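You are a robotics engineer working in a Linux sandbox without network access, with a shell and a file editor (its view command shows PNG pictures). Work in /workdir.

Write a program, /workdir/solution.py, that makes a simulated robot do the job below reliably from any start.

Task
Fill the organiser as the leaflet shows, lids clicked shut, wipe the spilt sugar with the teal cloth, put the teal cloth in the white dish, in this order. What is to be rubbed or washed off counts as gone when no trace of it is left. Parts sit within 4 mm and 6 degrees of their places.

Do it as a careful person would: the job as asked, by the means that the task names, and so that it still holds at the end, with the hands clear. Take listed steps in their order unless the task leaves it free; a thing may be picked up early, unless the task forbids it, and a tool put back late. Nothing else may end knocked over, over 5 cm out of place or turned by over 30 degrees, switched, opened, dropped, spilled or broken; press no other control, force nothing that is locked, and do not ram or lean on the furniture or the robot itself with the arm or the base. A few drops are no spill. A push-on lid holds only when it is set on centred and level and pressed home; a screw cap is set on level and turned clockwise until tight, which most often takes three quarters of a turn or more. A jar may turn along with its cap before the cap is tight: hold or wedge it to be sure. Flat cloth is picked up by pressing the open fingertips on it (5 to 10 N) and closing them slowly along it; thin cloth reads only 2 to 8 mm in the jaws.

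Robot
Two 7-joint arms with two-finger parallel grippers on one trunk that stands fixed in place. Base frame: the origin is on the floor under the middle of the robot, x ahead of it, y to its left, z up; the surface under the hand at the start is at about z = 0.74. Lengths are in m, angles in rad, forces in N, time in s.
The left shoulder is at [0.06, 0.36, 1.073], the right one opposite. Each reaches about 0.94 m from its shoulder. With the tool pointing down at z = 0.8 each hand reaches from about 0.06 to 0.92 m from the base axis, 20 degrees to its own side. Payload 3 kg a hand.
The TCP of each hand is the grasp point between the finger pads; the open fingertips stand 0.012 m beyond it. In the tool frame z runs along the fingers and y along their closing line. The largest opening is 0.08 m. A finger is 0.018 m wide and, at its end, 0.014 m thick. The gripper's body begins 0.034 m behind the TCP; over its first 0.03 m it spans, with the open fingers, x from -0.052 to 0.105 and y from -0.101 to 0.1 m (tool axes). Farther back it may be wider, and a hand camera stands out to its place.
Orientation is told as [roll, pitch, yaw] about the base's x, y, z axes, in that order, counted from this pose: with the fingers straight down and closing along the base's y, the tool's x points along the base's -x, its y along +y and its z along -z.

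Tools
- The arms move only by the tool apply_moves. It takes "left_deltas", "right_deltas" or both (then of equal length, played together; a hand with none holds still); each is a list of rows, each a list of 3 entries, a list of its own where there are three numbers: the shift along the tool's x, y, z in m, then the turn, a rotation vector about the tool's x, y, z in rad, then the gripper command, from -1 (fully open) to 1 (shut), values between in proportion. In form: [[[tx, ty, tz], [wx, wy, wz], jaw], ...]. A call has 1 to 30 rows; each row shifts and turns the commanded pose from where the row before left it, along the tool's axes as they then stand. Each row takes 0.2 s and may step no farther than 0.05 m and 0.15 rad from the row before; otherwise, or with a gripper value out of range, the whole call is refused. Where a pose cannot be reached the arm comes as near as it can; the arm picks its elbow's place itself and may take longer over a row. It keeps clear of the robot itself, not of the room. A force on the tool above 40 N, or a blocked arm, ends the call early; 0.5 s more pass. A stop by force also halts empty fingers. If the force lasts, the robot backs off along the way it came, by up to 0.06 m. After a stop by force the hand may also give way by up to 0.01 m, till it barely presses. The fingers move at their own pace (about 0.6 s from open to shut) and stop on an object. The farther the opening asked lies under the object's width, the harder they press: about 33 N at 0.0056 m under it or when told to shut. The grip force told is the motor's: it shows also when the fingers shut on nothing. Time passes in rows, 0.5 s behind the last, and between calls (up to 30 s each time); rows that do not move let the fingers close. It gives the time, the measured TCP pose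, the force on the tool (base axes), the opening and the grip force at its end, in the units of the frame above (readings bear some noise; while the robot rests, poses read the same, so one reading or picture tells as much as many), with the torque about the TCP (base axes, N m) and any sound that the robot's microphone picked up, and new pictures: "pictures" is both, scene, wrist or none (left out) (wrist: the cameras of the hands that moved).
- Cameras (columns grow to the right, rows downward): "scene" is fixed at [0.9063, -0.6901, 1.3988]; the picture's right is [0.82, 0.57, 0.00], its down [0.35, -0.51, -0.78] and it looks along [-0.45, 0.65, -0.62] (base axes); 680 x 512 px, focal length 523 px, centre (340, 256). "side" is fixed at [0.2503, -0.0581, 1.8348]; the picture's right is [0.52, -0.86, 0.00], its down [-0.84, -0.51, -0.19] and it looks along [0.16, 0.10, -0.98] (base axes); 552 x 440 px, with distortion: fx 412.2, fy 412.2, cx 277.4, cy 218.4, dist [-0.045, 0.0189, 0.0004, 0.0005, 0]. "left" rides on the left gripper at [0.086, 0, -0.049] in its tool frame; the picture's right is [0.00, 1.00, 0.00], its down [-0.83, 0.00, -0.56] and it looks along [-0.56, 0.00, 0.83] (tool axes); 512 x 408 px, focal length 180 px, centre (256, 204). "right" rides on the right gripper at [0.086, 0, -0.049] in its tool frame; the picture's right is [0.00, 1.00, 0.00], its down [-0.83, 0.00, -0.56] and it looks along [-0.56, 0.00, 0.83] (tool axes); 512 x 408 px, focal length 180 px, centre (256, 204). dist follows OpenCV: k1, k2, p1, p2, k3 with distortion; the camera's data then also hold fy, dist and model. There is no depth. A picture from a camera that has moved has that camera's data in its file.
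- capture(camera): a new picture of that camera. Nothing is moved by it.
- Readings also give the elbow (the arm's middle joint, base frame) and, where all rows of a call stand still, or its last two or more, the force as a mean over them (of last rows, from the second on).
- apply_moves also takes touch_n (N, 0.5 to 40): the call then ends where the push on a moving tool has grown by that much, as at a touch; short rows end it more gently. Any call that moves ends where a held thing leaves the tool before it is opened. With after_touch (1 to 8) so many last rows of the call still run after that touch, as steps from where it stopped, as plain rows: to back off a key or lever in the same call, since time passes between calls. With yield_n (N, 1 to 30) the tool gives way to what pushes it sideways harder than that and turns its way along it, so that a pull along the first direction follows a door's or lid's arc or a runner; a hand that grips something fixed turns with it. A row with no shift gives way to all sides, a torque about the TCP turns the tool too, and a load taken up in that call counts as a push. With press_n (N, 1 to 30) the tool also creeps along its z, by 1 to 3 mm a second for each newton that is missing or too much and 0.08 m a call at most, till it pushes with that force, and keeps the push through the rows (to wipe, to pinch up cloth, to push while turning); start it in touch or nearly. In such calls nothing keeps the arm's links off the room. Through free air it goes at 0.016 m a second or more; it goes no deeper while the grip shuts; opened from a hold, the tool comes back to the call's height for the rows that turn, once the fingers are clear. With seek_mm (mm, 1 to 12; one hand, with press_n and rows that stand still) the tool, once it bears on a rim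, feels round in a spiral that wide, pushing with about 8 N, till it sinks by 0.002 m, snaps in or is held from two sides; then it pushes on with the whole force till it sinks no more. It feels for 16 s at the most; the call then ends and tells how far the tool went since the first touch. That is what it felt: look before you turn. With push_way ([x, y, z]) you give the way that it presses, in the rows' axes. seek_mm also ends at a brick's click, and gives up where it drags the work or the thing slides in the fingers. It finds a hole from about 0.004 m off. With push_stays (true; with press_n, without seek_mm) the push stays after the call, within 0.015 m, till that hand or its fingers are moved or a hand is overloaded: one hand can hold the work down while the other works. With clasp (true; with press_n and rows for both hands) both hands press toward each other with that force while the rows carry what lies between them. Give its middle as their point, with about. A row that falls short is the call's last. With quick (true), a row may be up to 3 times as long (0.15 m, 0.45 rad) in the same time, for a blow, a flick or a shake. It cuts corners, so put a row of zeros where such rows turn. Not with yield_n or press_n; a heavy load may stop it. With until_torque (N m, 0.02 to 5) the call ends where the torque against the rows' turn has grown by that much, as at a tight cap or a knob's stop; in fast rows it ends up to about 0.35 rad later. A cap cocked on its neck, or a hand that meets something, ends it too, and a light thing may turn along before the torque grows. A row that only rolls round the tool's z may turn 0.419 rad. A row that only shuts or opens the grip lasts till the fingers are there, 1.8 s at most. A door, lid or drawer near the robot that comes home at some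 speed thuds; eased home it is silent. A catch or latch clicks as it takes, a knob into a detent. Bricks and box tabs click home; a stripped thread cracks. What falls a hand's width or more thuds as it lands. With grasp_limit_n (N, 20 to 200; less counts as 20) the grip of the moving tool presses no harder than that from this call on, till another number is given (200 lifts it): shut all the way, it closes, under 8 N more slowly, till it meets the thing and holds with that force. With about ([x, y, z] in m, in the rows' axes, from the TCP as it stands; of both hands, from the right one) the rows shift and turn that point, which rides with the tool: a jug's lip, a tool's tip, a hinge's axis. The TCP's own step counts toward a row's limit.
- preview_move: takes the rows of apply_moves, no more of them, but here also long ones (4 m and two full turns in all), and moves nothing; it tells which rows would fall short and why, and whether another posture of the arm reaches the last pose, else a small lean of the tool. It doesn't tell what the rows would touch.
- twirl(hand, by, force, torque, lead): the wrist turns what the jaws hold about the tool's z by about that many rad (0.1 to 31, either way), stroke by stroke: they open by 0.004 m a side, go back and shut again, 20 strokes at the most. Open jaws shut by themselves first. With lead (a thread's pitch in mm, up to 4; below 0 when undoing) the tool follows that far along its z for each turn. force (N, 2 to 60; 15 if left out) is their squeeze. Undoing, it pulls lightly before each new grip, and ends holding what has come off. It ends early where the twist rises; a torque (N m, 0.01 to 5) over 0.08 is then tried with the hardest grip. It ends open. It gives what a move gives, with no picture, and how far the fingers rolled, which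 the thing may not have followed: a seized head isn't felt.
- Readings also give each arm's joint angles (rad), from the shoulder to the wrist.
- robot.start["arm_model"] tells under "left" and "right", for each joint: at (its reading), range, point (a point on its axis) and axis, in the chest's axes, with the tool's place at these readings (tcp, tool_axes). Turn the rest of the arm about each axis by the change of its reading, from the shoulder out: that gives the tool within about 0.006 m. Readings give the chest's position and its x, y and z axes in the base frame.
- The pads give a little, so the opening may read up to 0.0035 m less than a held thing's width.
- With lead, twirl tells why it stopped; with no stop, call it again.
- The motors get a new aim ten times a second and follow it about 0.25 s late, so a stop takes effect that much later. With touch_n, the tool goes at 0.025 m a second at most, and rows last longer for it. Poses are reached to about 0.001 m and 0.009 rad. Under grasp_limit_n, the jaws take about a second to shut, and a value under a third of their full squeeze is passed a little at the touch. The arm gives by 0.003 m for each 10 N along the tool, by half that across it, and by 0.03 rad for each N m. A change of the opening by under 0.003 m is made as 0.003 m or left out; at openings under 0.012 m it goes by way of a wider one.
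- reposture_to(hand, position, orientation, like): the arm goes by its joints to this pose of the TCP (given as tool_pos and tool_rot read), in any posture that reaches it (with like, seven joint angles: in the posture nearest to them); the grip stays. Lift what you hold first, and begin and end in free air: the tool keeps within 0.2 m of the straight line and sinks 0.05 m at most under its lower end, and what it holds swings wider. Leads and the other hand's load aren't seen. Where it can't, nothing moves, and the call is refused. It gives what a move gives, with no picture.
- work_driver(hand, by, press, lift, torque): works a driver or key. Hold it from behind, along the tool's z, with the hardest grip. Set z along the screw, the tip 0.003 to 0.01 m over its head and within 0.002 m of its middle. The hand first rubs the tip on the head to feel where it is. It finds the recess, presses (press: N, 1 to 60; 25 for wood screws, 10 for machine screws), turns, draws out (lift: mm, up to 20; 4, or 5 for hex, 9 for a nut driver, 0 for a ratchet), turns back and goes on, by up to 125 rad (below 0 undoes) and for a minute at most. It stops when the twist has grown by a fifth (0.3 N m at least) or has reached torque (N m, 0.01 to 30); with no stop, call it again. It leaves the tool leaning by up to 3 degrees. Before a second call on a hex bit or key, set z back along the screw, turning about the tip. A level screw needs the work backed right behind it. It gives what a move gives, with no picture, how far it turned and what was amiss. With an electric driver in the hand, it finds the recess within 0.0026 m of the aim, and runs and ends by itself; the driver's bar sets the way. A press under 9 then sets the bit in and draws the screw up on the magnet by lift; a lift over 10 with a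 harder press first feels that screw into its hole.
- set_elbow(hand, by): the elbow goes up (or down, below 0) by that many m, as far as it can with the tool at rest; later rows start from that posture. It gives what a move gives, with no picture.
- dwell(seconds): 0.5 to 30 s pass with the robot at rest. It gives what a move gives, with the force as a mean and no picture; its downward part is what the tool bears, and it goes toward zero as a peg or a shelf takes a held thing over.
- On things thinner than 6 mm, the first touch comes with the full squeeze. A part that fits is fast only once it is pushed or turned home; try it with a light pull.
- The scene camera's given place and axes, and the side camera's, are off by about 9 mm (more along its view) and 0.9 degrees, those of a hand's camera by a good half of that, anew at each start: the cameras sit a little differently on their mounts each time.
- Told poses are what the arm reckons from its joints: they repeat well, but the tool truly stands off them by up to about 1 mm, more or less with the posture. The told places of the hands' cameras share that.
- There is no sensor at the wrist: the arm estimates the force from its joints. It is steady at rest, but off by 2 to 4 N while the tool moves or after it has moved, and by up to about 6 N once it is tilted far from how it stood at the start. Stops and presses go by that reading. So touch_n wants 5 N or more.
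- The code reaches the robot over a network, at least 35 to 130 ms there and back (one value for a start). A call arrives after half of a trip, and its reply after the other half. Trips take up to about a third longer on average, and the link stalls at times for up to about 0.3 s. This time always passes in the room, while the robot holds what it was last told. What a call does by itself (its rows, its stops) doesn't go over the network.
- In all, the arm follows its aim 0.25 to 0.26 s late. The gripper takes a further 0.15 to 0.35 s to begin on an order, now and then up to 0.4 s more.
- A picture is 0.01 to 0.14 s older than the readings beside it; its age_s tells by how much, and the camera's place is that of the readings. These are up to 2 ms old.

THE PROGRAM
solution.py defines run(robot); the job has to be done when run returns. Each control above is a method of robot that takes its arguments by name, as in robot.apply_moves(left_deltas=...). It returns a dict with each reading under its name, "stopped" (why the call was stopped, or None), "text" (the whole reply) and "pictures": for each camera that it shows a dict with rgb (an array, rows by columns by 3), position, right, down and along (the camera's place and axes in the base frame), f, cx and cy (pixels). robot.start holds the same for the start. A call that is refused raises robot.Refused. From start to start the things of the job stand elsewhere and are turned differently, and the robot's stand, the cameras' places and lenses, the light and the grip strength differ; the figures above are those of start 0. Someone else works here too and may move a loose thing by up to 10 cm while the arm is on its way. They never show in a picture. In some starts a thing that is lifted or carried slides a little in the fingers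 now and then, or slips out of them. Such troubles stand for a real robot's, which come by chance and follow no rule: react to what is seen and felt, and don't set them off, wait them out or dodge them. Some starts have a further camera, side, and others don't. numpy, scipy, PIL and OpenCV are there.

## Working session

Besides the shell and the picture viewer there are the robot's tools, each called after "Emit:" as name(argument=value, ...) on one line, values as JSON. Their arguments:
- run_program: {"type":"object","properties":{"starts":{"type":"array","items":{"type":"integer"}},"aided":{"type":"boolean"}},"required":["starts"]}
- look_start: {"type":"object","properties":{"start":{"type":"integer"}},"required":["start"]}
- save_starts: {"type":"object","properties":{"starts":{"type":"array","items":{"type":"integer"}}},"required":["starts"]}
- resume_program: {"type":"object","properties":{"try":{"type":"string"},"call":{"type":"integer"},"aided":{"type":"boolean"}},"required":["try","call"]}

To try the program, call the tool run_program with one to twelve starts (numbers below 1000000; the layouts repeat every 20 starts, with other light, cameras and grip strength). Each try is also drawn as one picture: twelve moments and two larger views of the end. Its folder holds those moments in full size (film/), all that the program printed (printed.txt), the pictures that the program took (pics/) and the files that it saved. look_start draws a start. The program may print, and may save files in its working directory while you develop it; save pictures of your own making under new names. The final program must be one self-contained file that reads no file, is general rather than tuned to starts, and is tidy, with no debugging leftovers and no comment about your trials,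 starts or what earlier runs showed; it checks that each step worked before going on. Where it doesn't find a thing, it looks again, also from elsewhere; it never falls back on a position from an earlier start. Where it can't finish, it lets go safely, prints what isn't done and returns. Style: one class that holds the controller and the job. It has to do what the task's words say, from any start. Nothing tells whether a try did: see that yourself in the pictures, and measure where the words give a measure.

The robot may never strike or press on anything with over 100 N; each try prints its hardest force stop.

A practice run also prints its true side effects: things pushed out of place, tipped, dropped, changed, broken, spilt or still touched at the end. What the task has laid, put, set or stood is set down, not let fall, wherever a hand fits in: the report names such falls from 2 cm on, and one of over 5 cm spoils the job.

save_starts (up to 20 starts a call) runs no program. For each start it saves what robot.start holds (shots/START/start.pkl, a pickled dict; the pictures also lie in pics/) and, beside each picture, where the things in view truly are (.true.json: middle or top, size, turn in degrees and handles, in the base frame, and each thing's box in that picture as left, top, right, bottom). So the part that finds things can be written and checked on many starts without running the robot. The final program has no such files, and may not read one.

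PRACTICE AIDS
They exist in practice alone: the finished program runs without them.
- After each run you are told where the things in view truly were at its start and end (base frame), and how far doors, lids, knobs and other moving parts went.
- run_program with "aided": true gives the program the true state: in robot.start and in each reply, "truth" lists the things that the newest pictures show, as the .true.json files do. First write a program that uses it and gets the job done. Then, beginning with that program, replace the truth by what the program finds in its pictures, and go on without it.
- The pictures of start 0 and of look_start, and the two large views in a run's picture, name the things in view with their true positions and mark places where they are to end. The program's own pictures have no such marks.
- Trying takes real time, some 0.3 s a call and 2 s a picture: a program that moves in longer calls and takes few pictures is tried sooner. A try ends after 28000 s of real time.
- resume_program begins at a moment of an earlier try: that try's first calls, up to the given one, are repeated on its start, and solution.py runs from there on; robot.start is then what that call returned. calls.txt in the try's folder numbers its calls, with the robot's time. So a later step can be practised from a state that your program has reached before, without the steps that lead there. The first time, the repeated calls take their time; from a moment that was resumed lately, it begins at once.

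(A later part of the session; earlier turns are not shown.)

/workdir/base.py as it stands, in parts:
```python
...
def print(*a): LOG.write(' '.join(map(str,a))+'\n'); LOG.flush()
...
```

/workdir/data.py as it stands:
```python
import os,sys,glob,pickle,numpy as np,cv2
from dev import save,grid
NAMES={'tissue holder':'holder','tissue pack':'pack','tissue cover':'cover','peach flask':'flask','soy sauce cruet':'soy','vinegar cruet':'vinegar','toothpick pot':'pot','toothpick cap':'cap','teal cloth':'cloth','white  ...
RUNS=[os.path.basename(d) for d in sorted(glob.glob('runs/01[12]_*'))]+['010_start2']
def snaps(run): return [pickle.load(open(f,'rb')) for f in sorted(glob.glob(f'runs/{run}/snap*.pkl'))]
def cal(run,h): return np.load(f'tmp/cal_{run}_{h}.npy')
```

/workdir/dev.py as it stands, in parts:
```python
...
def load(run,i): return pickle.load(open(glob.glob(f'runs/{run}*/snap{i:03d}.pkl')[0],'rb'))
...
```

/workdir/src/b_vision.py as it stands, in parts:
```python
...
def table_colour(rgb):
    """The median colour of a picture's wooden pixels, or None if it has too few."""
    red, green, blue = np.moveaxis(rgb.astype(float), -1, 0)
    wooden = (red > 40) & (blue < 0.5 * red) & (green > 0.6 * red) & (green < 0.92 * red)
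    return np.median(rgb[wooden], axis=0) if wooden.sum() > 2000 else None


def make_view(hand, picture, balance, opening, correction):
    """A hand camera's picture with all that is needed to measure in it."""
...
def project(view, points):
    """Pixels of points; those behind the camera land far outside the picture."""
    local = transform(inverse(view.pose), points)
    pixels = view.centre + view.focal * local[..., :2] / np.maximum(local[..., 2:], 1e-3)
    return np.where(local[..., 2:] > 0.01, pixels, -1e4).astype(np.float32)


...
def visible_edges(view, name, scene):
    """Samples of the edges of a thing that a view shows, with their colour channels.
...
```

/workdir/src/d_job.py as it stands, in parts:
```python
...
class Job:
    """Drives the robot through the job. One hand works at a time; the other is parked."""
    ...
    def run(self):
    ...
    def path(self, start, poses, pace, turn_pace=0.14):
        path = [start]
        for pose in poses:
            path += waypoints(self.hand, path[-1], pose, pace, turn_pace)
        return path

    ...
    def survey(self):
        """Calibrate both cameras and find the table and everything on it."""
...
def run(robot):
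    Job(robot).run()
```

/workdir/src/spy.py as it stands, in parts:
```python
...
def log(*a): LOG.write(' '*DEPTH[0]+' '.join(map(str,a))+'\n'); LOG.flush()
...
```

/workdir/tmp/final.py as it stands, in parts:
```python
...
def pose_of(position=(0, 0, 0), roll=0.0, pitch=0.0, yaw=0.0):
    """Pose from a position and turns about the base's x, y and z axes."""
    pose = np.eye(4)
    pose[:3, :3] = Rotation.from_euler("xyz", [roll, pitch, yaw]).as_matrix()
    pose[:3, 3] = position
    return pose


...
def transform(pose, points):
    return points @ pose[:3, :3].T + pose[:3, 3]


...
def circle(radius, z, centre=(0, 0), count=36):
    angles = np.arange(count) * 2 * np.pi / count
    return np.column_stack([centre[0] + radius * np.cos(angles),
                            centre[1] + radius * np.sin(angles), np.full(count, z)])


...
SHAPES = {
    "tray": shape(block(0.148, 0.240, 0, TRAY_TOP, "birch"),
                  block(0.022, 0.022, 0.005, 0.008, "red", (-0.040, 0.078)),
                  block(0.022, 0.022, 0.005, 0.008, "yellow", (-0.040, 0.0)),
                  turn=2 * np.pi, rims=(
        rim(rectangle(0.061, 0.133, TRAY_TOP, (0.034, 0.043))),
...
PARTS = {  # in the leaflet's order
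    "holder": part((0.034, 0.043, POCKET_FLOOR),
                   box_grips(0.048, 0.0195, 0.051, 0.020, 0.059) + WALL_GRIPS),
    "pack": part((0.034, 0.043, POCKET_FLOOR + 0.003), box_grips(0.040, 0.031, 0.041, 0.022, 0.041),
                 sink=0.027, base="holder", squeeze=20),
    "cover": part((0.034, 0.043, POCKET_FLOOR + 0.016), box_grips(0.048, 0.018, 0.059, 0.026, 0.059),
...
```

Emit:
run_program(starts=[1,6,10,23,24,32], aided=true)

```text
start 1: the program ran to its end; ended at 546 s after 269 calls; force stops 0; side effects: none; picture: runs/021_start1/film.png
truly, at the start (base frame, m): tissue holder middle [0.741, 0.265, 0.755], turned -33.0 degrees; tissue pack middle [0.517, -0.146, 0.763], turned 110.0 degrees; peach flask middle [0.517, 0.07, 0.8], turned 98.0 degrees; soy sauce cruet middle [0.468, -0.514, 0.783], turned 83.0 degrees; vinegar cruet middle [0.635, -0.26, 0.783], turned 96.0 degrees; toothpick pot middle [0.541, -0.404, 0.77], turned -152.0 degrees; tissue cover middle [0.616, 0.125, 0.762], turned -94.0 degrees; toothpick cap middle [0.439, -0.162, 0.752], turned 25.0 degrees; teal cloth middle [0.478, 0.241, 0.745], its own corners [[0.424, 0.293, 0.741], [0.421, 0.287, 0.744], [0.421, 0.286, 0.746], [0.429, 0.291, 0.749]], 28% lying open; spilt sugar middle [0.495, -0.1, 0.74], turned 90.0 degrees; white dish top [0.678, -0.415, 0.743], turned 87.0 degrees; white dish middle [0.678, -0.415, 0.748], turned -93.0 degrees
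truly, at the end (base frame, m): tissue holder middle [0.705, -0.033, 0.761], turned -90.0 degrees; tissue pack middle [0.705, -0.033, 0.773], turned 91.0 degrees; peach flask middle [0.705, -0.151, 0.806], turned 98.0 degrees; soy sauce cruet middle [0.631, 0.003, 0.789], turned 103.0 degrees; vinegar cruet middle [0.63, -0.075, 0.789], turned 116.0 degrees; toothpick pot middle [0.631, -0.152, 0.777], turned -153.0 degrees; tissue cover middle [0.705, -0.033, 0.784], turned -90.0 degrees; toothpick cap middle [0.631, -0.152, 0.802], turned 75.0 degrees; teal cloth middle [0.676, -0.417, 0.764], its own corners [[0.626, -0.43, 0.745], [0.627, -0.436, 0.746], [0.616, -0.43, 0.753], [0.619, -0.423, 0.756]], 18% lying open; spilt sugar middle [0.495, -0.1, 0.74], turned 90.0 degrees; white dish top [0.678, -0.415, 0.743], turned 87.0 degrees

start 6: the program ran to its end; ended at 478 s after 216 calls; force stops 0; side effects: none; picture: runs/021_start6/film.png
truly, at the start (base frame, m): tissue holder middle [0.8, 0.066, 0.755], turned -28.0 degrees; tissue pack middle [0.579, -0.055, 0.763], turned 26.0 degrees; peach flask middle [0.553, -0.428, 0.8], turned -62.0 degrees; soy sauce cruet middle [0.6, 0.029, 0.783], turned 105.0 degrees; vinegar cruet middle [0.59, -0.349, 0.783], turned -105.0 degrees; toothpick pot middle [0.495, -0.556, 0.77], turned -143.0 degrees; tissue cover middle [0.65, 0.162, 0.762], turned -87.0 degrees; toothpick cap middle [0.53, -0.147, 0.752], turned 131.0 degrees; teal cloth middle [0.528, 0.191, 0.745], its own corners [[0.474, 0.243, 0.741], [0.472, 0.237, 0.744], [0.471, 0.235, 0.746], [0.479, 0.241, 0.749]], 28% lying open; spilt sugar middle [0.545, -0.15, 0.74], turned 90.0 degrees; white dish top [0.761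, -0.44, 0.743], turned 79.0 degrees
truly, at the end (base frame, m): tissue holder middle [0.754, -0.082, 0.761], turned -90.0 degrees; tissue pack middle [0.755, -0.082, 0.773], turned 90.0 degrees; peach flask middle [0.755, -0.202, 0.806], turned -62.0 degrees; soy sauce cruet middle [0.681, -0.046, 0.789], turned 105.0 degrees; vinegar cruet middle [0.68, -0.125, 0.789], turned -85.0 degrees; toothpick pot middle [0.68, -0.203, 0.777], turned -143.0 degrees; tissue cover middle [0.754, -0.082, 0.784], turned -91.0 degrees; toothpick cap middle [0.53, -0.147, 0.752], turned 131.0 degrees; teal cloth middle [0.528, 0.191, 0.745], its own corners [[0.474, 0.243, 0.741], [0.472, 0.237, 0.744], [0.471, 0.235, 0.746], [0.479, 0.241, 0.749]], 28% lying open; spilt sugar middle [0.545, -0.15, 0.74], turned 90.0 degrees; white dish top [0.761, -0.44, 0.743], turned 79.0 degrees
Stopped: the cap can't be taken where it lies. Not done: fit the cap, wipe up the sugar, put the cloth in the dish.

start 10: the program ran to its end; ended at 535 s after 255 calls; force stops 0; side effects: none; picture: runs/021_start10/film.png
truly, at the start (base frame, m): tissue holder middle [0.592, 0.346, 0.755], turned 142.0 degrees; tissue pack middle [0.332, 0.044, 0.763], turned -24.0 degrees; peach flask middle [0.416, -0.165, 0.8], turned 97.0 degrees; soy sauce cruet middle [0.501, -0.12, 0.783], turned 150.0 degrees; vinegar cruet middle [0.262, -0.046, 0.783], turned 57.0 degrees; toothpick pot middle [0.297, -0.13, 0.77], turned 87.0 degrees; tissue cover middle [0.396, 0.184, 0.762], turned -76.0 degrees; toothpick cap middle [0.317, -0.324, 0.752], turned -111.0 degrees; teal cloth middle [0.328, 0.341, 0.745], its own corners [[0.274, 0.393, 0.741], [0.271, 0.387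, 0.744], [0.271, 0.386, 0.746], [0.279, 0.391, 0.749]], 28% lying open; spilt sugar middle [0.345, 0.0, 0.74], turned 90.0 degrees; white dish top [0.473, -0.367, 0.743], turned -10.0 degrees; leaflet middle [0.701, -0.001, 0.873], turned -96.0 degrees; white dish middle [0.473, -0.367, 0.748], turned 170.0 degrees
truly, at the end (base frame, m): tissue holder middle [0.554, 0.069, 0.761], turned 90.0 degrees; tissue pack middle [0.555, 0.07, 0.773], turned 90.0 degrees; peach flask middle [0.555, -0.052, 0.806], turned 97.0 degrees; soy sauce cruet middle [0.481, 0.102, 0.789], turned 150.0 degrees; vinegar cruet middle [0.481, 0.026, 0.789], turned 57.0 degrees; toothpick pot middle [0.48, -0.053, 0.777], turned -33.0 degrees; tissue cover middle [0.554, 0.069, 0.784], turned -90.0 degrees; toothpick cap middle [0.48, -0.053, 0.802], turned -112.0 degrees; teal cloth middle [0.468, -0.363, 0.752], its own corners [[0.4, -0.351, 0.745], [0.4, -0.348, 0.747], [0.401, -0.351, 0.749], [0.405, -0.346, 0.753]], 25% lying open; spilt sugar middle [0.345, 0.0, 0.74], turned 90.0 degrees; white dish top [0.473, -0.367, 0.743], turned -10.0 degrees; brush comb middle [0.41, -0.815, 0.751], turned -90.0 degrees; white dish middle [0.473, -0.367, 0.748], turned 170.0 degrees

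start 23: the program ran to its end; ended at 618 s after 298 calls; force stops 0; side effects: none; picture: runs/021_start23/film.png
truly, at the start (base frame, m): tissue holder middle [0.577, 0.107, 0.755], turned 6.0 degrees; tissue pack middle [0.395, 0.049, 0.763], turned -65.0 degrees; peach flask middle [0.408, -0.137, 0.8], turned -153.0 degrees; soy sauce cruet middle [0.54, -0.263, 0.783], turned 137.0 degrees; vinegar cruet middle [0.435, -0.273, 0.783], turned -103.0 degrees; toothpick pot middle [0.303, -0.35, 0.77], turned 57.0 degrees; tissue cover middle [0.579, 0.21, 0.762], turned -165.0 degrees; toothpick cap middle [0.316, -0.253, 0.752], turned -118.0 degrees; teal cloth middle [0.328, 0.241, 0.745], its own corners [[0.274, 0.293, 0.741], [0.272, 0.287, 0.744], [0.271, 0.285, 0.746], [0.279, 0.291, 0.749]], 28% lying open; spilt sugar middle [0.345, -0.1, 0.74], turned 90.0 degrees; white dish top [0.479, -0.417, 0.743], turned 81.0 degrees; white dish middle [0.479, -0.417, 0.748], turned -99.0 degrees; leaflet middle [0.793, -0.011, 0.873], turned -90.0 degrees
truly, at the end (base frame, m): tissue holder middle [0.555, -0.031, 0.761], turned 90.0 degrees; tissue pack middle [0.555, -0.033, 0.773], turned -90.0 degrees; peach flask middle [0.554, -0.152, 0.806], turned -153.0 degrees; soy sauce cruet middle [0.481, 0.003, 0.789], turned 137.0 degrees; vinegar cruet middle [0.481, -0.075, 0.789], turned -92.0 degrees; toothpick pot middle [0.481, -0.153, 0.777], turned -176.0 degrees; tissue cover middle [0.555, -0.031, 0.784], turned -90.0 degrees; toothpick cap middle [0.481, -0.153, 0.802], turned -139.0 degrees; teal cloth middle [0.478, -0.418, 0.754], its own corners [[0.404, -0.412, 0.745], [0.418, -0.413, 0.748], [0.415, -0.414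, 0.75], [0.421, -0.414, 0.753]], 25% lying open; spilt sugar middle [0.345, -0.1, 0.74], turned 90.0 degrees; white dish top [0.479, -0.417, 0.743], turned 81.0 degrees; white dish middle [0.479, -0.417, 0.748], turned -99.0 degrees

start 24: the program ran to its end; ended at 555 s after 270 calls; force stops 0; side effects: none; picture: runs/021_start24/film.png
truly, at the start (base frame, m): tissue holder middle [0.764, 0.077, 0.755], turned 94.0 degrees; tissue pack middle [0.463, 0.064, 0.763], turned 29.0 degrees; peach flask middle [0.456, -0.143, 0.8], turned 171.0 degrees; soy sauce cruet middle [0.427, -0.304, 0.783], turned -5.0 degrees; vinegar cruet middle [0.437, -0.059, 0.783], turned -16.0 degrees; toothpick pot middle [0.479, -0.47, 0.77], turned -23.0 degrees; tissue cover middle [0.634, 0.261, 0.762], turned -8.0 degrees; toothpick cap middle [0.552, -0.329, 0.752], turned -21.0 degrees; teal cloth middle [0.428, 0.241, 0.745], its own corners [[0.374, 0.293, 0.741], [0.372, 0.287, 0.744], [0.371, 0.285, 0.746], [0.379, 0.291, 0.749]], 28% lying open; spilt sugar middle [0.445, -0.1, 0.74], turned 90.0 degrees; white dish top [0.707, -0.378, 0.743], turned 84.0 degrees; white dish middle [0.707, -0.378, 0.748], turned -96.0 degrees
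truly, at the end (base frame, m): tissue holder middle [0.654, -0.032, 0.761], turned 90.0 degrees; tissue pack middle [0.654, -0.031, 0.773], turned 90.0 degrees; peach flask middle [0.655, -0.152, 0.806], turned 171.0 degrees; soy sauce cruet middle [0.58, 0.003, 0.789], turned -5.0 degrees; vinegar cruet middle [0.58, -0.075, 0.789], turned -16.0 degrees; toothpick pot middle [0.581, -0.153, 0.777], turned -23.0 degrees; tissue cover middle [0.654, -0.032, 0.784], turned -90.0 degrees; toothpick cap middle [0.581, -0.153, 0.802], turned 49.0 degrees; teal cloth middle [0.708, -0.38, 0.763], its own corners [[0.652, -0.391, 0.745], [0.656, -0.398, 0.747], [0.654, -0.4, 0.752], [0.656, -0.391, 0.753]], 16% lying open; spilt sugar middle [0.445, -0.1, 0.74], turned 90.0 degrees; white dish top [0.707, -0.378, 0.743], turned 84.0 degrees

start 32: the program ran to its end; ended at 502 s after 216 calls; force stops 6, the hardest at 44 N; side effects: or cover is still touched; picture: runs/021_start32/film.png
truly, at the start (base frame, m): tissue holder middle [0.792, 0.26, 0.755], turned 92.0 degrees; tissue pack middle [0.459, 0.079, 0.763], turned -76.0 degrees; peach flask middle [0.467, -0.044, 0.8], turned -146.0 degrees; soy sauce cruet middle [0.695, -0.164, 0.783], turned -39.0 degrees; vinegar cruet middle [0.397, -0.195, 0.783], turned -135.0 degrees; toothpick pot middle [0.559, -0.138, 0.77], turned 20.0 degrees; tissue cover middle [0.589, 0.34, 0.762], turned -78.0 degrees; toothpick cap middle [0.473, -0.182, 0.752], turned -87.0 degrees; teal cloth middle [0.428, 0.341, 0.745], its own corners [[0.374, 0.393, 0.741], [0.371, 0.387, 0.744], [0.371, 0.386, 0.746], [0.379, 0.391, 0.749]], 28% lying open; spilt sugar middle [0.445, 0.0, 0.74],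 turned 90.0 degrees; white dish top [0.519, -0.341, 0.743], turned 103.0 degrees; white dish middle [0.519, -0.341, 0.748], turned -77.0 degrees
truly, at the end (base frame, m): tissue holder middle [0.655, 0.068, 0.761], turned 90.0 degrees; tissue pack middle [0.654, 0.068, 0.773], turned -90.0 degrees; peach flask middle [0.467, -0.044, 0.8], turned -146.0 degrees; soy sauce cruet middle [0.695, -0.164, 0.783], turned -39.0 degrees; vinegar cruet middle [0.397, -0.195, 0.783], turned -135.0 degrees; toothpick pot middle [0.559, -0.138, 0.77], turned 20.0 degrees; tissue cover middle [0.338, 0.579, 1.092], turned 179.0 degrees; toothpick cap middle [0.473, -0.182, 0.752], turned -87.0 degrees; teal cloth middle [0.428, 0.341, 0.745], its own corners [[0.374, 0.393, 0.741], [0.371, 0.387, 0.744], [0.371, 0.386, 0.746], [0.379, 0.391, 0.749]], 28% lying open; spilt sugar middle [0.445, 0.0, 0.74], turned 90.0 degrees; white dish top [0.519, -0.341, 0.743], turned 103.0 degrees
Stopped: the cover would not click shut. Not done: fit the cover, fit the flask, fit the soy, fit the vinegar, fit the pot, fit the cap, wipe up the sugar, put the cloth in the dish.
```

```bash
cd /workdir && cat > an.py <<'E'
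import sys,glob,re
for pat in sys.argv[1:]:
  for d in sorted(glob.glob(f'runs/{pat}*')):
    print('==',d[5:],open(d+'/printed.txt').read().strip()[:150]); part=''; npre=0
    for l in open(d+'/log.txt'):
        s=l.strip()
        if s.startswith('> fit_part'): part=s.split()[-1]
        if s.startswith('> wipe'): part='cloth'
        keep=any(k in s for k in('FAIL','seek_mm','left the tool','out of reach','passed its limit','blocked','Traceback','Error','RELAY','missing_from  [','thud')) or (s.startswith('> locate') and 'cloth' not in s) or (s.startswith('MOVED') and 'cloth' not in s)
        if s.startswith('found') and part: keep=True
        if s.startswith('< recognise') and part and 'cloth' not in s: keep=True
        if s.startswith('sugar') and not(s.startswith('sugar 0') or int(s.split()[1])>2500): keep=True
        if 'HOLD CHANGED' in s and max(abs(float(x)) for x in re.findall(r'CHANGED\[(.*?)\]',s)[0].split())>1.5: keep=True
        m=re.search(r'err\[(.*?)\]',s)
        if m and ('measure_hold' in s or 'RESULT' in s) and max(abs(float(x)) for x in m[1].split())>2: keep=True
        if 'preview' in s: npre+=1
        if keep: print('  ',part,'|',re.sub(r' cpu [\d.]+','',s)[:210])
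    if npre: print('   previews refused',npre)
E
python an.py 021
```

```text
== 021_start1 
   pack | < measure_hold . None err[0.0 -1.4 -2.7][-1.0] tilt 1/0 HOLD CHANGED[0.3 0.0 2.1]
   flask | < fit_part  None RESULT err[-0.3 -2.4 -0.0]
== 021_start10 
== 021_start23 
   pot | MOVED pot [0.303, -0.35, 0.77] [0.265, -0.306, 0.771] 0
   pot | < approach  FAIL 
   pot | > locate pot
   pot | found pot 0.31 next 0.21 [266.2 -306.1 770.5]
   pot | < recognise pot True err[1.2 -0.1 -0.5]
   pot | > locate dish
   pot | found dish 0.42 next 0.08 [479.9 -416.3 748.0]
   pot | < recognise dish True err[0.9 0.7 0.0][0.4]
   pot | < approach  FAIL 
   pot | > locate pot
   pot | found pot 0.23 next 0.17 [266.0 -305.8 770.5]
   pot | < recognise pot True err[1.0 0.2 -0.5]
   pot | < measure_hold . None err[1.8 1.7 -1.2] tilt 4/0 HOLD CHANGED[-1.3 0.4 2.0]
   previews refused 6
== 021_start24 
   pack | < measure_hold . None err[-0.1 -1.3 -2.2][-0.2] HOLD CHANGED[0.1 -0.0 1.4]
== 021_start32 Stopped: the cover would not click shut. Not done: fit the cover, fit the flask, fit the soy, fit the vinegar, fit the pot, fit the cap, wipe up the s
   pack | < measure_hold . None err[0.4 -1.5 -2.2][-0.9] tilt 1/0 HOLD CHANGED[0.3 0.1 2.3]
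   cover | #86  left=18 t 183.9 [656.0 67.1 849.5] [0.2 1.0 -90.1] F [0.9 0.5 1.2] w 0.0329 q3 -0.31 STOP ['stopped in row 18 (left hand): the held thing left the tool; the commanded pose is now the measured one']
   cover | < set_down  FAIL 
   cover | > locate cover
   cover | MOVED cover [0.659, 0.105, 0.862] [0.659, 0.11, 0.864] 82
   cover | MOVED cover [0.66, 0.11, 0.864] [0.654, 0.105, 0.863] 86
   cover | MOVED cover [0.654, 0.105, 0.863] [0.651, 0.101, 0.861] 90
   cover | found cover 0.16 next 0.15 [684.8 101.5 786.7]
   cover | < recognise cover True err[33.8 0.5 -74.3][43.1] tilt 9/90
   cover | < approach  FAIL 
   cover | > locate cover
   cover | found cover 0.13 next 0.11 [686.0 96.3 787.2]
   cover | < recognise cover FAIL err[33.8 0.5 -74.3][43.1] tilt 9/90
   cover | found cover 0.16 next 0.10 [647.9 112.2 829.8]
   cover | < recognise cover True err[-3.1 11.2 -31.2][69.0] tilt 92/90
   cover | found cover 0.17 next 0.15 [691.4 118.6 811.5]
   cover | < recognise cover True err[40.4 17.6 -49.5][-81.2] tilt 90/90
   cover | < approach  FAIL 
   cover | > locate cover
   cover | found cover 0.13 next 0.13 [627.5 68.6 779.8]
   cover | < recognise cover True err[-23.5 -32.4 -81.2][-78.3] tilt 0/90
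   cover | #148  left=4 t 336.1 [652.0 110.1 896.4] [-0.1 -17.7 -119.2] F [-0.3 -0.6 -0.5] w 0.0798 q3 0.82 STOP ['stopped in row 2 (left hand): the force on the tool passed its limit at 40 N (the readings are from after 
   cover | < approach  FAIL 
   cover | > locate cover
   cover | found cover 0.49 next 0.19 [448.7 98.9 761.8]
   cover | < recognise cover True err[-202.3 -1.1 -99.2][80.5] tilt 0/90
   cover | MOVED cover [0.651, 0.1, 0.861] [0.448, 0.098, 0.762] 180
   cover | #169  press_n=10 seek_mm=4 push_way=3 left=3 t 390.8 [652.4 68.9 817.3] [0.0 -8.9 -91.5] F [1.6 -0.3 0.3] w 0.0591 q3 0.41 STOP ['the left tool went since the first touch: [-0.0019, 0.0002, -0.0059]', 'stopped 
   cover | < measure_hold . None err[1.9 -0.6 -10.2][1.3] tilt 0/180
   cover | #174  press_n=10 seek_mm=4 push_way=3 left=3 t 402.3 [653.0 69.9 807.5] [-0.5 -8.2 -92.7] F [0.5 -1.0 1.7] w 0.0591 q3 0.41 STOP ['the left tool went since the first touch: [-0.0005, 0.0008, -0.0062]', 'stopped
   cover | < measure_hold . None err[1.3 -2.9 -32.4][1.9] tilt 7/179 HOLD CHANGED[0.2 -0.1 12.2]
   cover | #179  press_n=10 seek_mm=4 push_way=3 left=3 t 414.0 [654.7 68.3 805.3] [0.0 -3.6 -92.4] F [1.3 -0.1 0.8] w 0.0591 q3 0.35 STOP ['the left tool went since the first touch: [0.0004, 0.0006, -0.0048]', 'stopped i
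   cover | MOVED cover [0.653, 0.068, 0.817] [0.658, 0.069, 0.817] 179
   cover | #187  left=4 t 422.4 [657.7 67.2 832.7] [0.8 -0.1 -89.8] F [0.9 1.0 -0.4] w 0.0237 q3 0.34 STOP ['stopped in row 4 (left hand): the force on the tool passed its limit at 40 N (the readings are from after the st
   cover | #191  left=3 t 430.8 [655.7 67.9 828.5] [0.3 -0.1 -89.5] F [2.0 1.3 3.1] w 0.0207 q3 0.33 STOP ['stopped in row 3 (left hand): the force on the tool passed its limit at 40 N (the readings are from after the sto
   cover | #194  touch_n=40 left=29 t 438.5 [657.1 66.5 825.6] [0.1 -0.2 -89.9] F [2.6 0.2 3.7] w 0.0175 q3 0.34 STOP ['stopped in row 17 (left hand): the force on the tool passed its limit at 43 N (the readings are from 
   cover | #195  left=2 t 439.2 [657.3 66.5 825.6] [-0.1 -0.2 -89.9] F [1.2 0.3 -0.4] w 0.017 q3 0.34 STOP ['stopped in row 1 (left hand): the force on the tool passed its limit at 40 N (the readings are from after the st
   cover | #196  touch_n=40 left=11 t 440.6 [656.6 67.5 823.9] [0.0 -0.1 -89.9] F [2.9 -0.1 1.7] w 0.0154 q3 0.33 STOP ['stopped in row 4 (left hand): the force on the tool passed its limit at 44 N (the readings are from 
   cover | MOVED cover [0.657, 0.07, 0.815] [0.657, 0.07, 0.866] 180
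   cover | MOVED cover [0.657, 0.07, 0.866] [0.338, 0.58, 1.093] 180
== 021_start6 Stopped: the cap can't be taken where it lies. Not done: fit the cap, wipe up the sugar, put the cloth in the dish.
   cover | #95  press_n=10 seek_mm=4 push_way=3 right=3 t 232.1 [754.7 -81.7 794.2] [0.1 -9.2 88.9] F [-0.3 -2.1 7.1] w 0.0591 q3 2.41  ['the right tool went since the first touch: [-0.0003, -0.0007, -0.0002]']
   cap | < approach  FAIL 
   cap | > locate cap
   cap | found cap 0.11 next 0.09 [538.6 -179.8 752.0]
   cap | < recognise cap FAIL err[-0.1 0.6 0.0]
   cap | found cap 0.16 next 0.14 [826.7 -378.5 757.5]
   cap | < recognise cap True err[296.7 -231.5 5.5] tilt 90/0
   cap | found cap 0.26 next 0.19 [807.1 -514.7 752.0]
   cap | < recognise cap True err[277.1 -367.7 0.0]
```

```bash
cd /workdir && cat > rp.py <<'E'
import os,sys,glob,pickle,time
exec(''.join(open(f'src/{f}.py').read() for f in('a_geometry','b_vision','c_planning','d_job')))
from dev import save,grid
from data import NAMES
np.set_printoptions(suppress=True,precision=2,linewidth=200)
def vec(P): return np.r_[P[:3,3]*1000,np.degrees(Rotation.from_matrix(P[:3,:3]).as_rotvec())]
def draw(v,scene,names=None,k=2,crop=None):
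    im=cv2.resize(np.clip(v.image*(0.6+0.4*v.clear[...,None])*1.2,0,255).astype(np.uint8),None,fx=k,fy=k,interpolation=cv2.INTER_CUBIC)
    for n in (scene if names is None else names):
        e,ch=visible_edges(v,n,scene)
        for p,c in zip(project(v,transform(scene[n],e[:,0])),ch): cv2.circle(im,tuple(np.round(((p+0.5)*k-0.5)*16).astype(int)),8,(0,255,0) if c>=0 else (255,0,255),-1,cv2.LINE_AA,4)
    if crop:
        p=project(v,transform(scene[crop[0]],SHAPES[crop[0]].centre)); im=cv2.getRectSubPix(im,(crop[1],crop[2]),tuple(float(x) for x in np.clip(p*k,0,(512*k,408*k))))
    return im
class Run:
    def __init__(s,name):
        s.dir=glob.glob(f'runs/{name}')[0]; s.calls=[]; s.pics=[]; truth={}; last=None
        with open(s.dir+'/rec.pkl','rb') as f:
            while True:
                try: c=pickle.load(f)
                except EOFError: break
                s.calls.append(c)
                truth={**truth,**{NAMES[t['name']]:t for t in c[2].get('truth') or [] if 'centre' in t and t['name'] in NAMES}}
                if 'left_tool_pos' in c[2]: last=c[2]
                if c[0]=='capture': s.pics.append(SimpleNamespace(hand=c[1]['camera'],pic=c[2]['pictures'][c[1]['camera']],truth=truth,reading=last,call=len(s.calls)-1))
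        cache=s.dir+'/survey.pkl'
        if not os.path.exists(cache):
            j=Job(s.robot()); j.survey(); pickle.dump((j.corrections,j.scene,j.table,j.table_colours),open(cache,'wb'))
        s.corr,s.scene0,s.table,s.colours=pickle.load(open(cache,'rb'))
    def picture(s,p): return {**p,'rgb':cv2.imdecode(p['rgb'],1)}
    def robot(s):
        it=iter(s.calls[1:]); run=s
        class R:
            Refused=KeyError; start=s.calls[0][2]
            def __getattr__(r,name):
                def call(**k):
                    while True:
                        n,_,d=next(it)
                        if n==name: return {**d,'pictures':{c:run.picture(p) for c,p in d['pictures'].items()}}
                return call
        return R()
    def rgb(s,i): return s.picture(s.pics[i].pic)['rgb']
    def view(s,i):
        p=s.pics[i]; pic=s.picture(p.pic); c=np.array(s.colours[p.hand]); t=table_colour(pic['rgb'])
        return make_view(p.hand,pic,np.median(c/c[:,1:2],0)*(t if t is not None else c[-1])[1],p.reading[p.hand+'_grip_width'],s.corr[p.hand])
    def scene(s,i):
        out=dict(s.scene0)
        for n,t in s.pics[i].truth.items():
            if n in PARTS or n=='dish':
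                if (t.get('tilt') or 0)<3: out[n]=pose_of((*t['centre'][:2],t['centre'][2]-t['size'][2]/2),yaw=np.radians(t.get('yaw',0)))
                else: out.pop(n,None)
        return out
E
grep -n -E "pic|fit |found|> |< " runs/021_start32/log.txt | sed -n '/> fit_part cover/,/< approach  FAIL/p' | cut -c1-170 | head -40; grep -E "pic|fit |found|> |< " runs/021_start6/log.txt | sed -n '/> fit_part cap/,$p' | cut -c1-170; grep -E "found cap" runs/021_start6/log.txt | head -1
```

```text
142:> fit_part cover
143: < choose list61 plan(('cover', 'left', 3) seat c0.1 -78/0>-90/0 [655.2 67.8 792.0])  cpu 0.0
144: > approach plan(('cover', 'left', 3) seat c0.1 -78/0>-90/0 [655.2 67.8 792.0])
146:  #80 pic 28 left
147:  fit approach cover ev 0.50 moved [-0.5 -0.2 0.0] err[0.6 0.7 -0.2][0.2]
148:  fit approach cover ev 0.50 moved [-0.5 -0.2 0.0] err[0.6 0.7 -0.2][0.2]
150:  #82 pic 29 left
151:  fit approach cover ev 0.55 moved [-0.0 -0.4 0.0] err[0.6 0.3 -0.2][0.3]
152:  fit approach cover ev 0.58 moved [0.0 -0.3 0.0] err[0.6 0.4 -0.2][0.2]
154: < approach  True  cpu 0.3
155: > grasp plan(('cover', 'left', 3) seat c0.1 -78/0>-90/0 [655.2 67.8 792.0])
157:  #85 pic 30 left
158:  fit grasp cover ev 0.46 moved [0.2 0.4 0.0] err[-0.2 0.8 -0.2][0.3]
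159: < grasp  True  cpu 0.1
160: > set_down . 0.033
163: < set_down  FAIL  cpu 0.1
164: > let_go
165: < let_go  None  cpu 0.0
166: > locate cover
169:  #89 pic 31 left
172:  #91 pic 32 left
175:  #93 pic 33 left
176:   found cover 0.16 next 0.15 [684.8 101.5 786.7]
177:  < recognise cover True err[33.8 0.5 -74.3][43.1] tilt 9/90 cpu 2.7
178: < locate  None  cpu 3.2
181: < choose list20 plan(('cover', 'left', 18) seat c1.8 2/-8>-90/0 [655.2 19.8 792.0])  cpu 0.1
182: > approach plan(('cover', 'left', 18) seat c1.8 2/-8>-90/0 [655.2 19.8 792.0])
185:  #100 pic 34 left
186:  fit approach cover ev 0.03 moved [-0.1 0.0 -0.0] err[33.8 0.5 -74.3][42.9] tilt 9/90
187: < approach  FAIL  cpu 0.2
> fit_part cap
 < choose list340 plan(('cap', 'right', 8) seat c0.9 90/18>140/18 [679.8 -202.6 810.5])  cpu 0.0
 > approach plan(('cap', 'right', 8) seat c0.9 90/18>140/18 [679.8 -202.6 810.5])
  #182 pic 53 right
  fit approach cap ev 0.13 moved [0.2 0.2 0.0] err[0.1 0.8 0.0]
 < approach  FAIL  cpu 0.1
 > let_go
 < let_go  None  cpu 0.0
 > locate cap
  #186 pic 54 right
  #188 pic 55 right
  #190 pic 56 right
   found cap 0.11 next 0.09 [538.6 -179.8 752.0]
  < recognise cap FAIL err[-0.1 0.6 0.0] cpu 2.0
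  #192 pic 57 right
  #194 pic 58 right
  #196 pic 59 right
  #198 pic 60 right
  #202 pic 61 left
  #204 pic 62 left
  #206 pic 63 left
  #208 pic 64 left
   found cap 0.16 next 0.14 [826.7 -378.5 757.5]
  < recognise cap True err[296.7 -231.5 5.5] tilt 90/0 cpu 4.9
  #211 pic 65 right
  #213 pic 66 right
  #215 pic 67 right
   found cap 0.26 next 0.19 [807.1 -514.7 752.0]
  < recognise cap True err[277.1 -367.7 0.0] cpu 2.1
 < locate  None  cpu 12.3
 < choose [] None  cpu 0.0
 < choose [] None  cpu 0.0
> let_go
< let_go  None  cpu 0.0
END ['fit the cap', 'wipe up the sugar', 'put the cloth in the dish'] cpu 43
  found cap 0.22 next 0.11 [529.9 -146.4 752.0]
```

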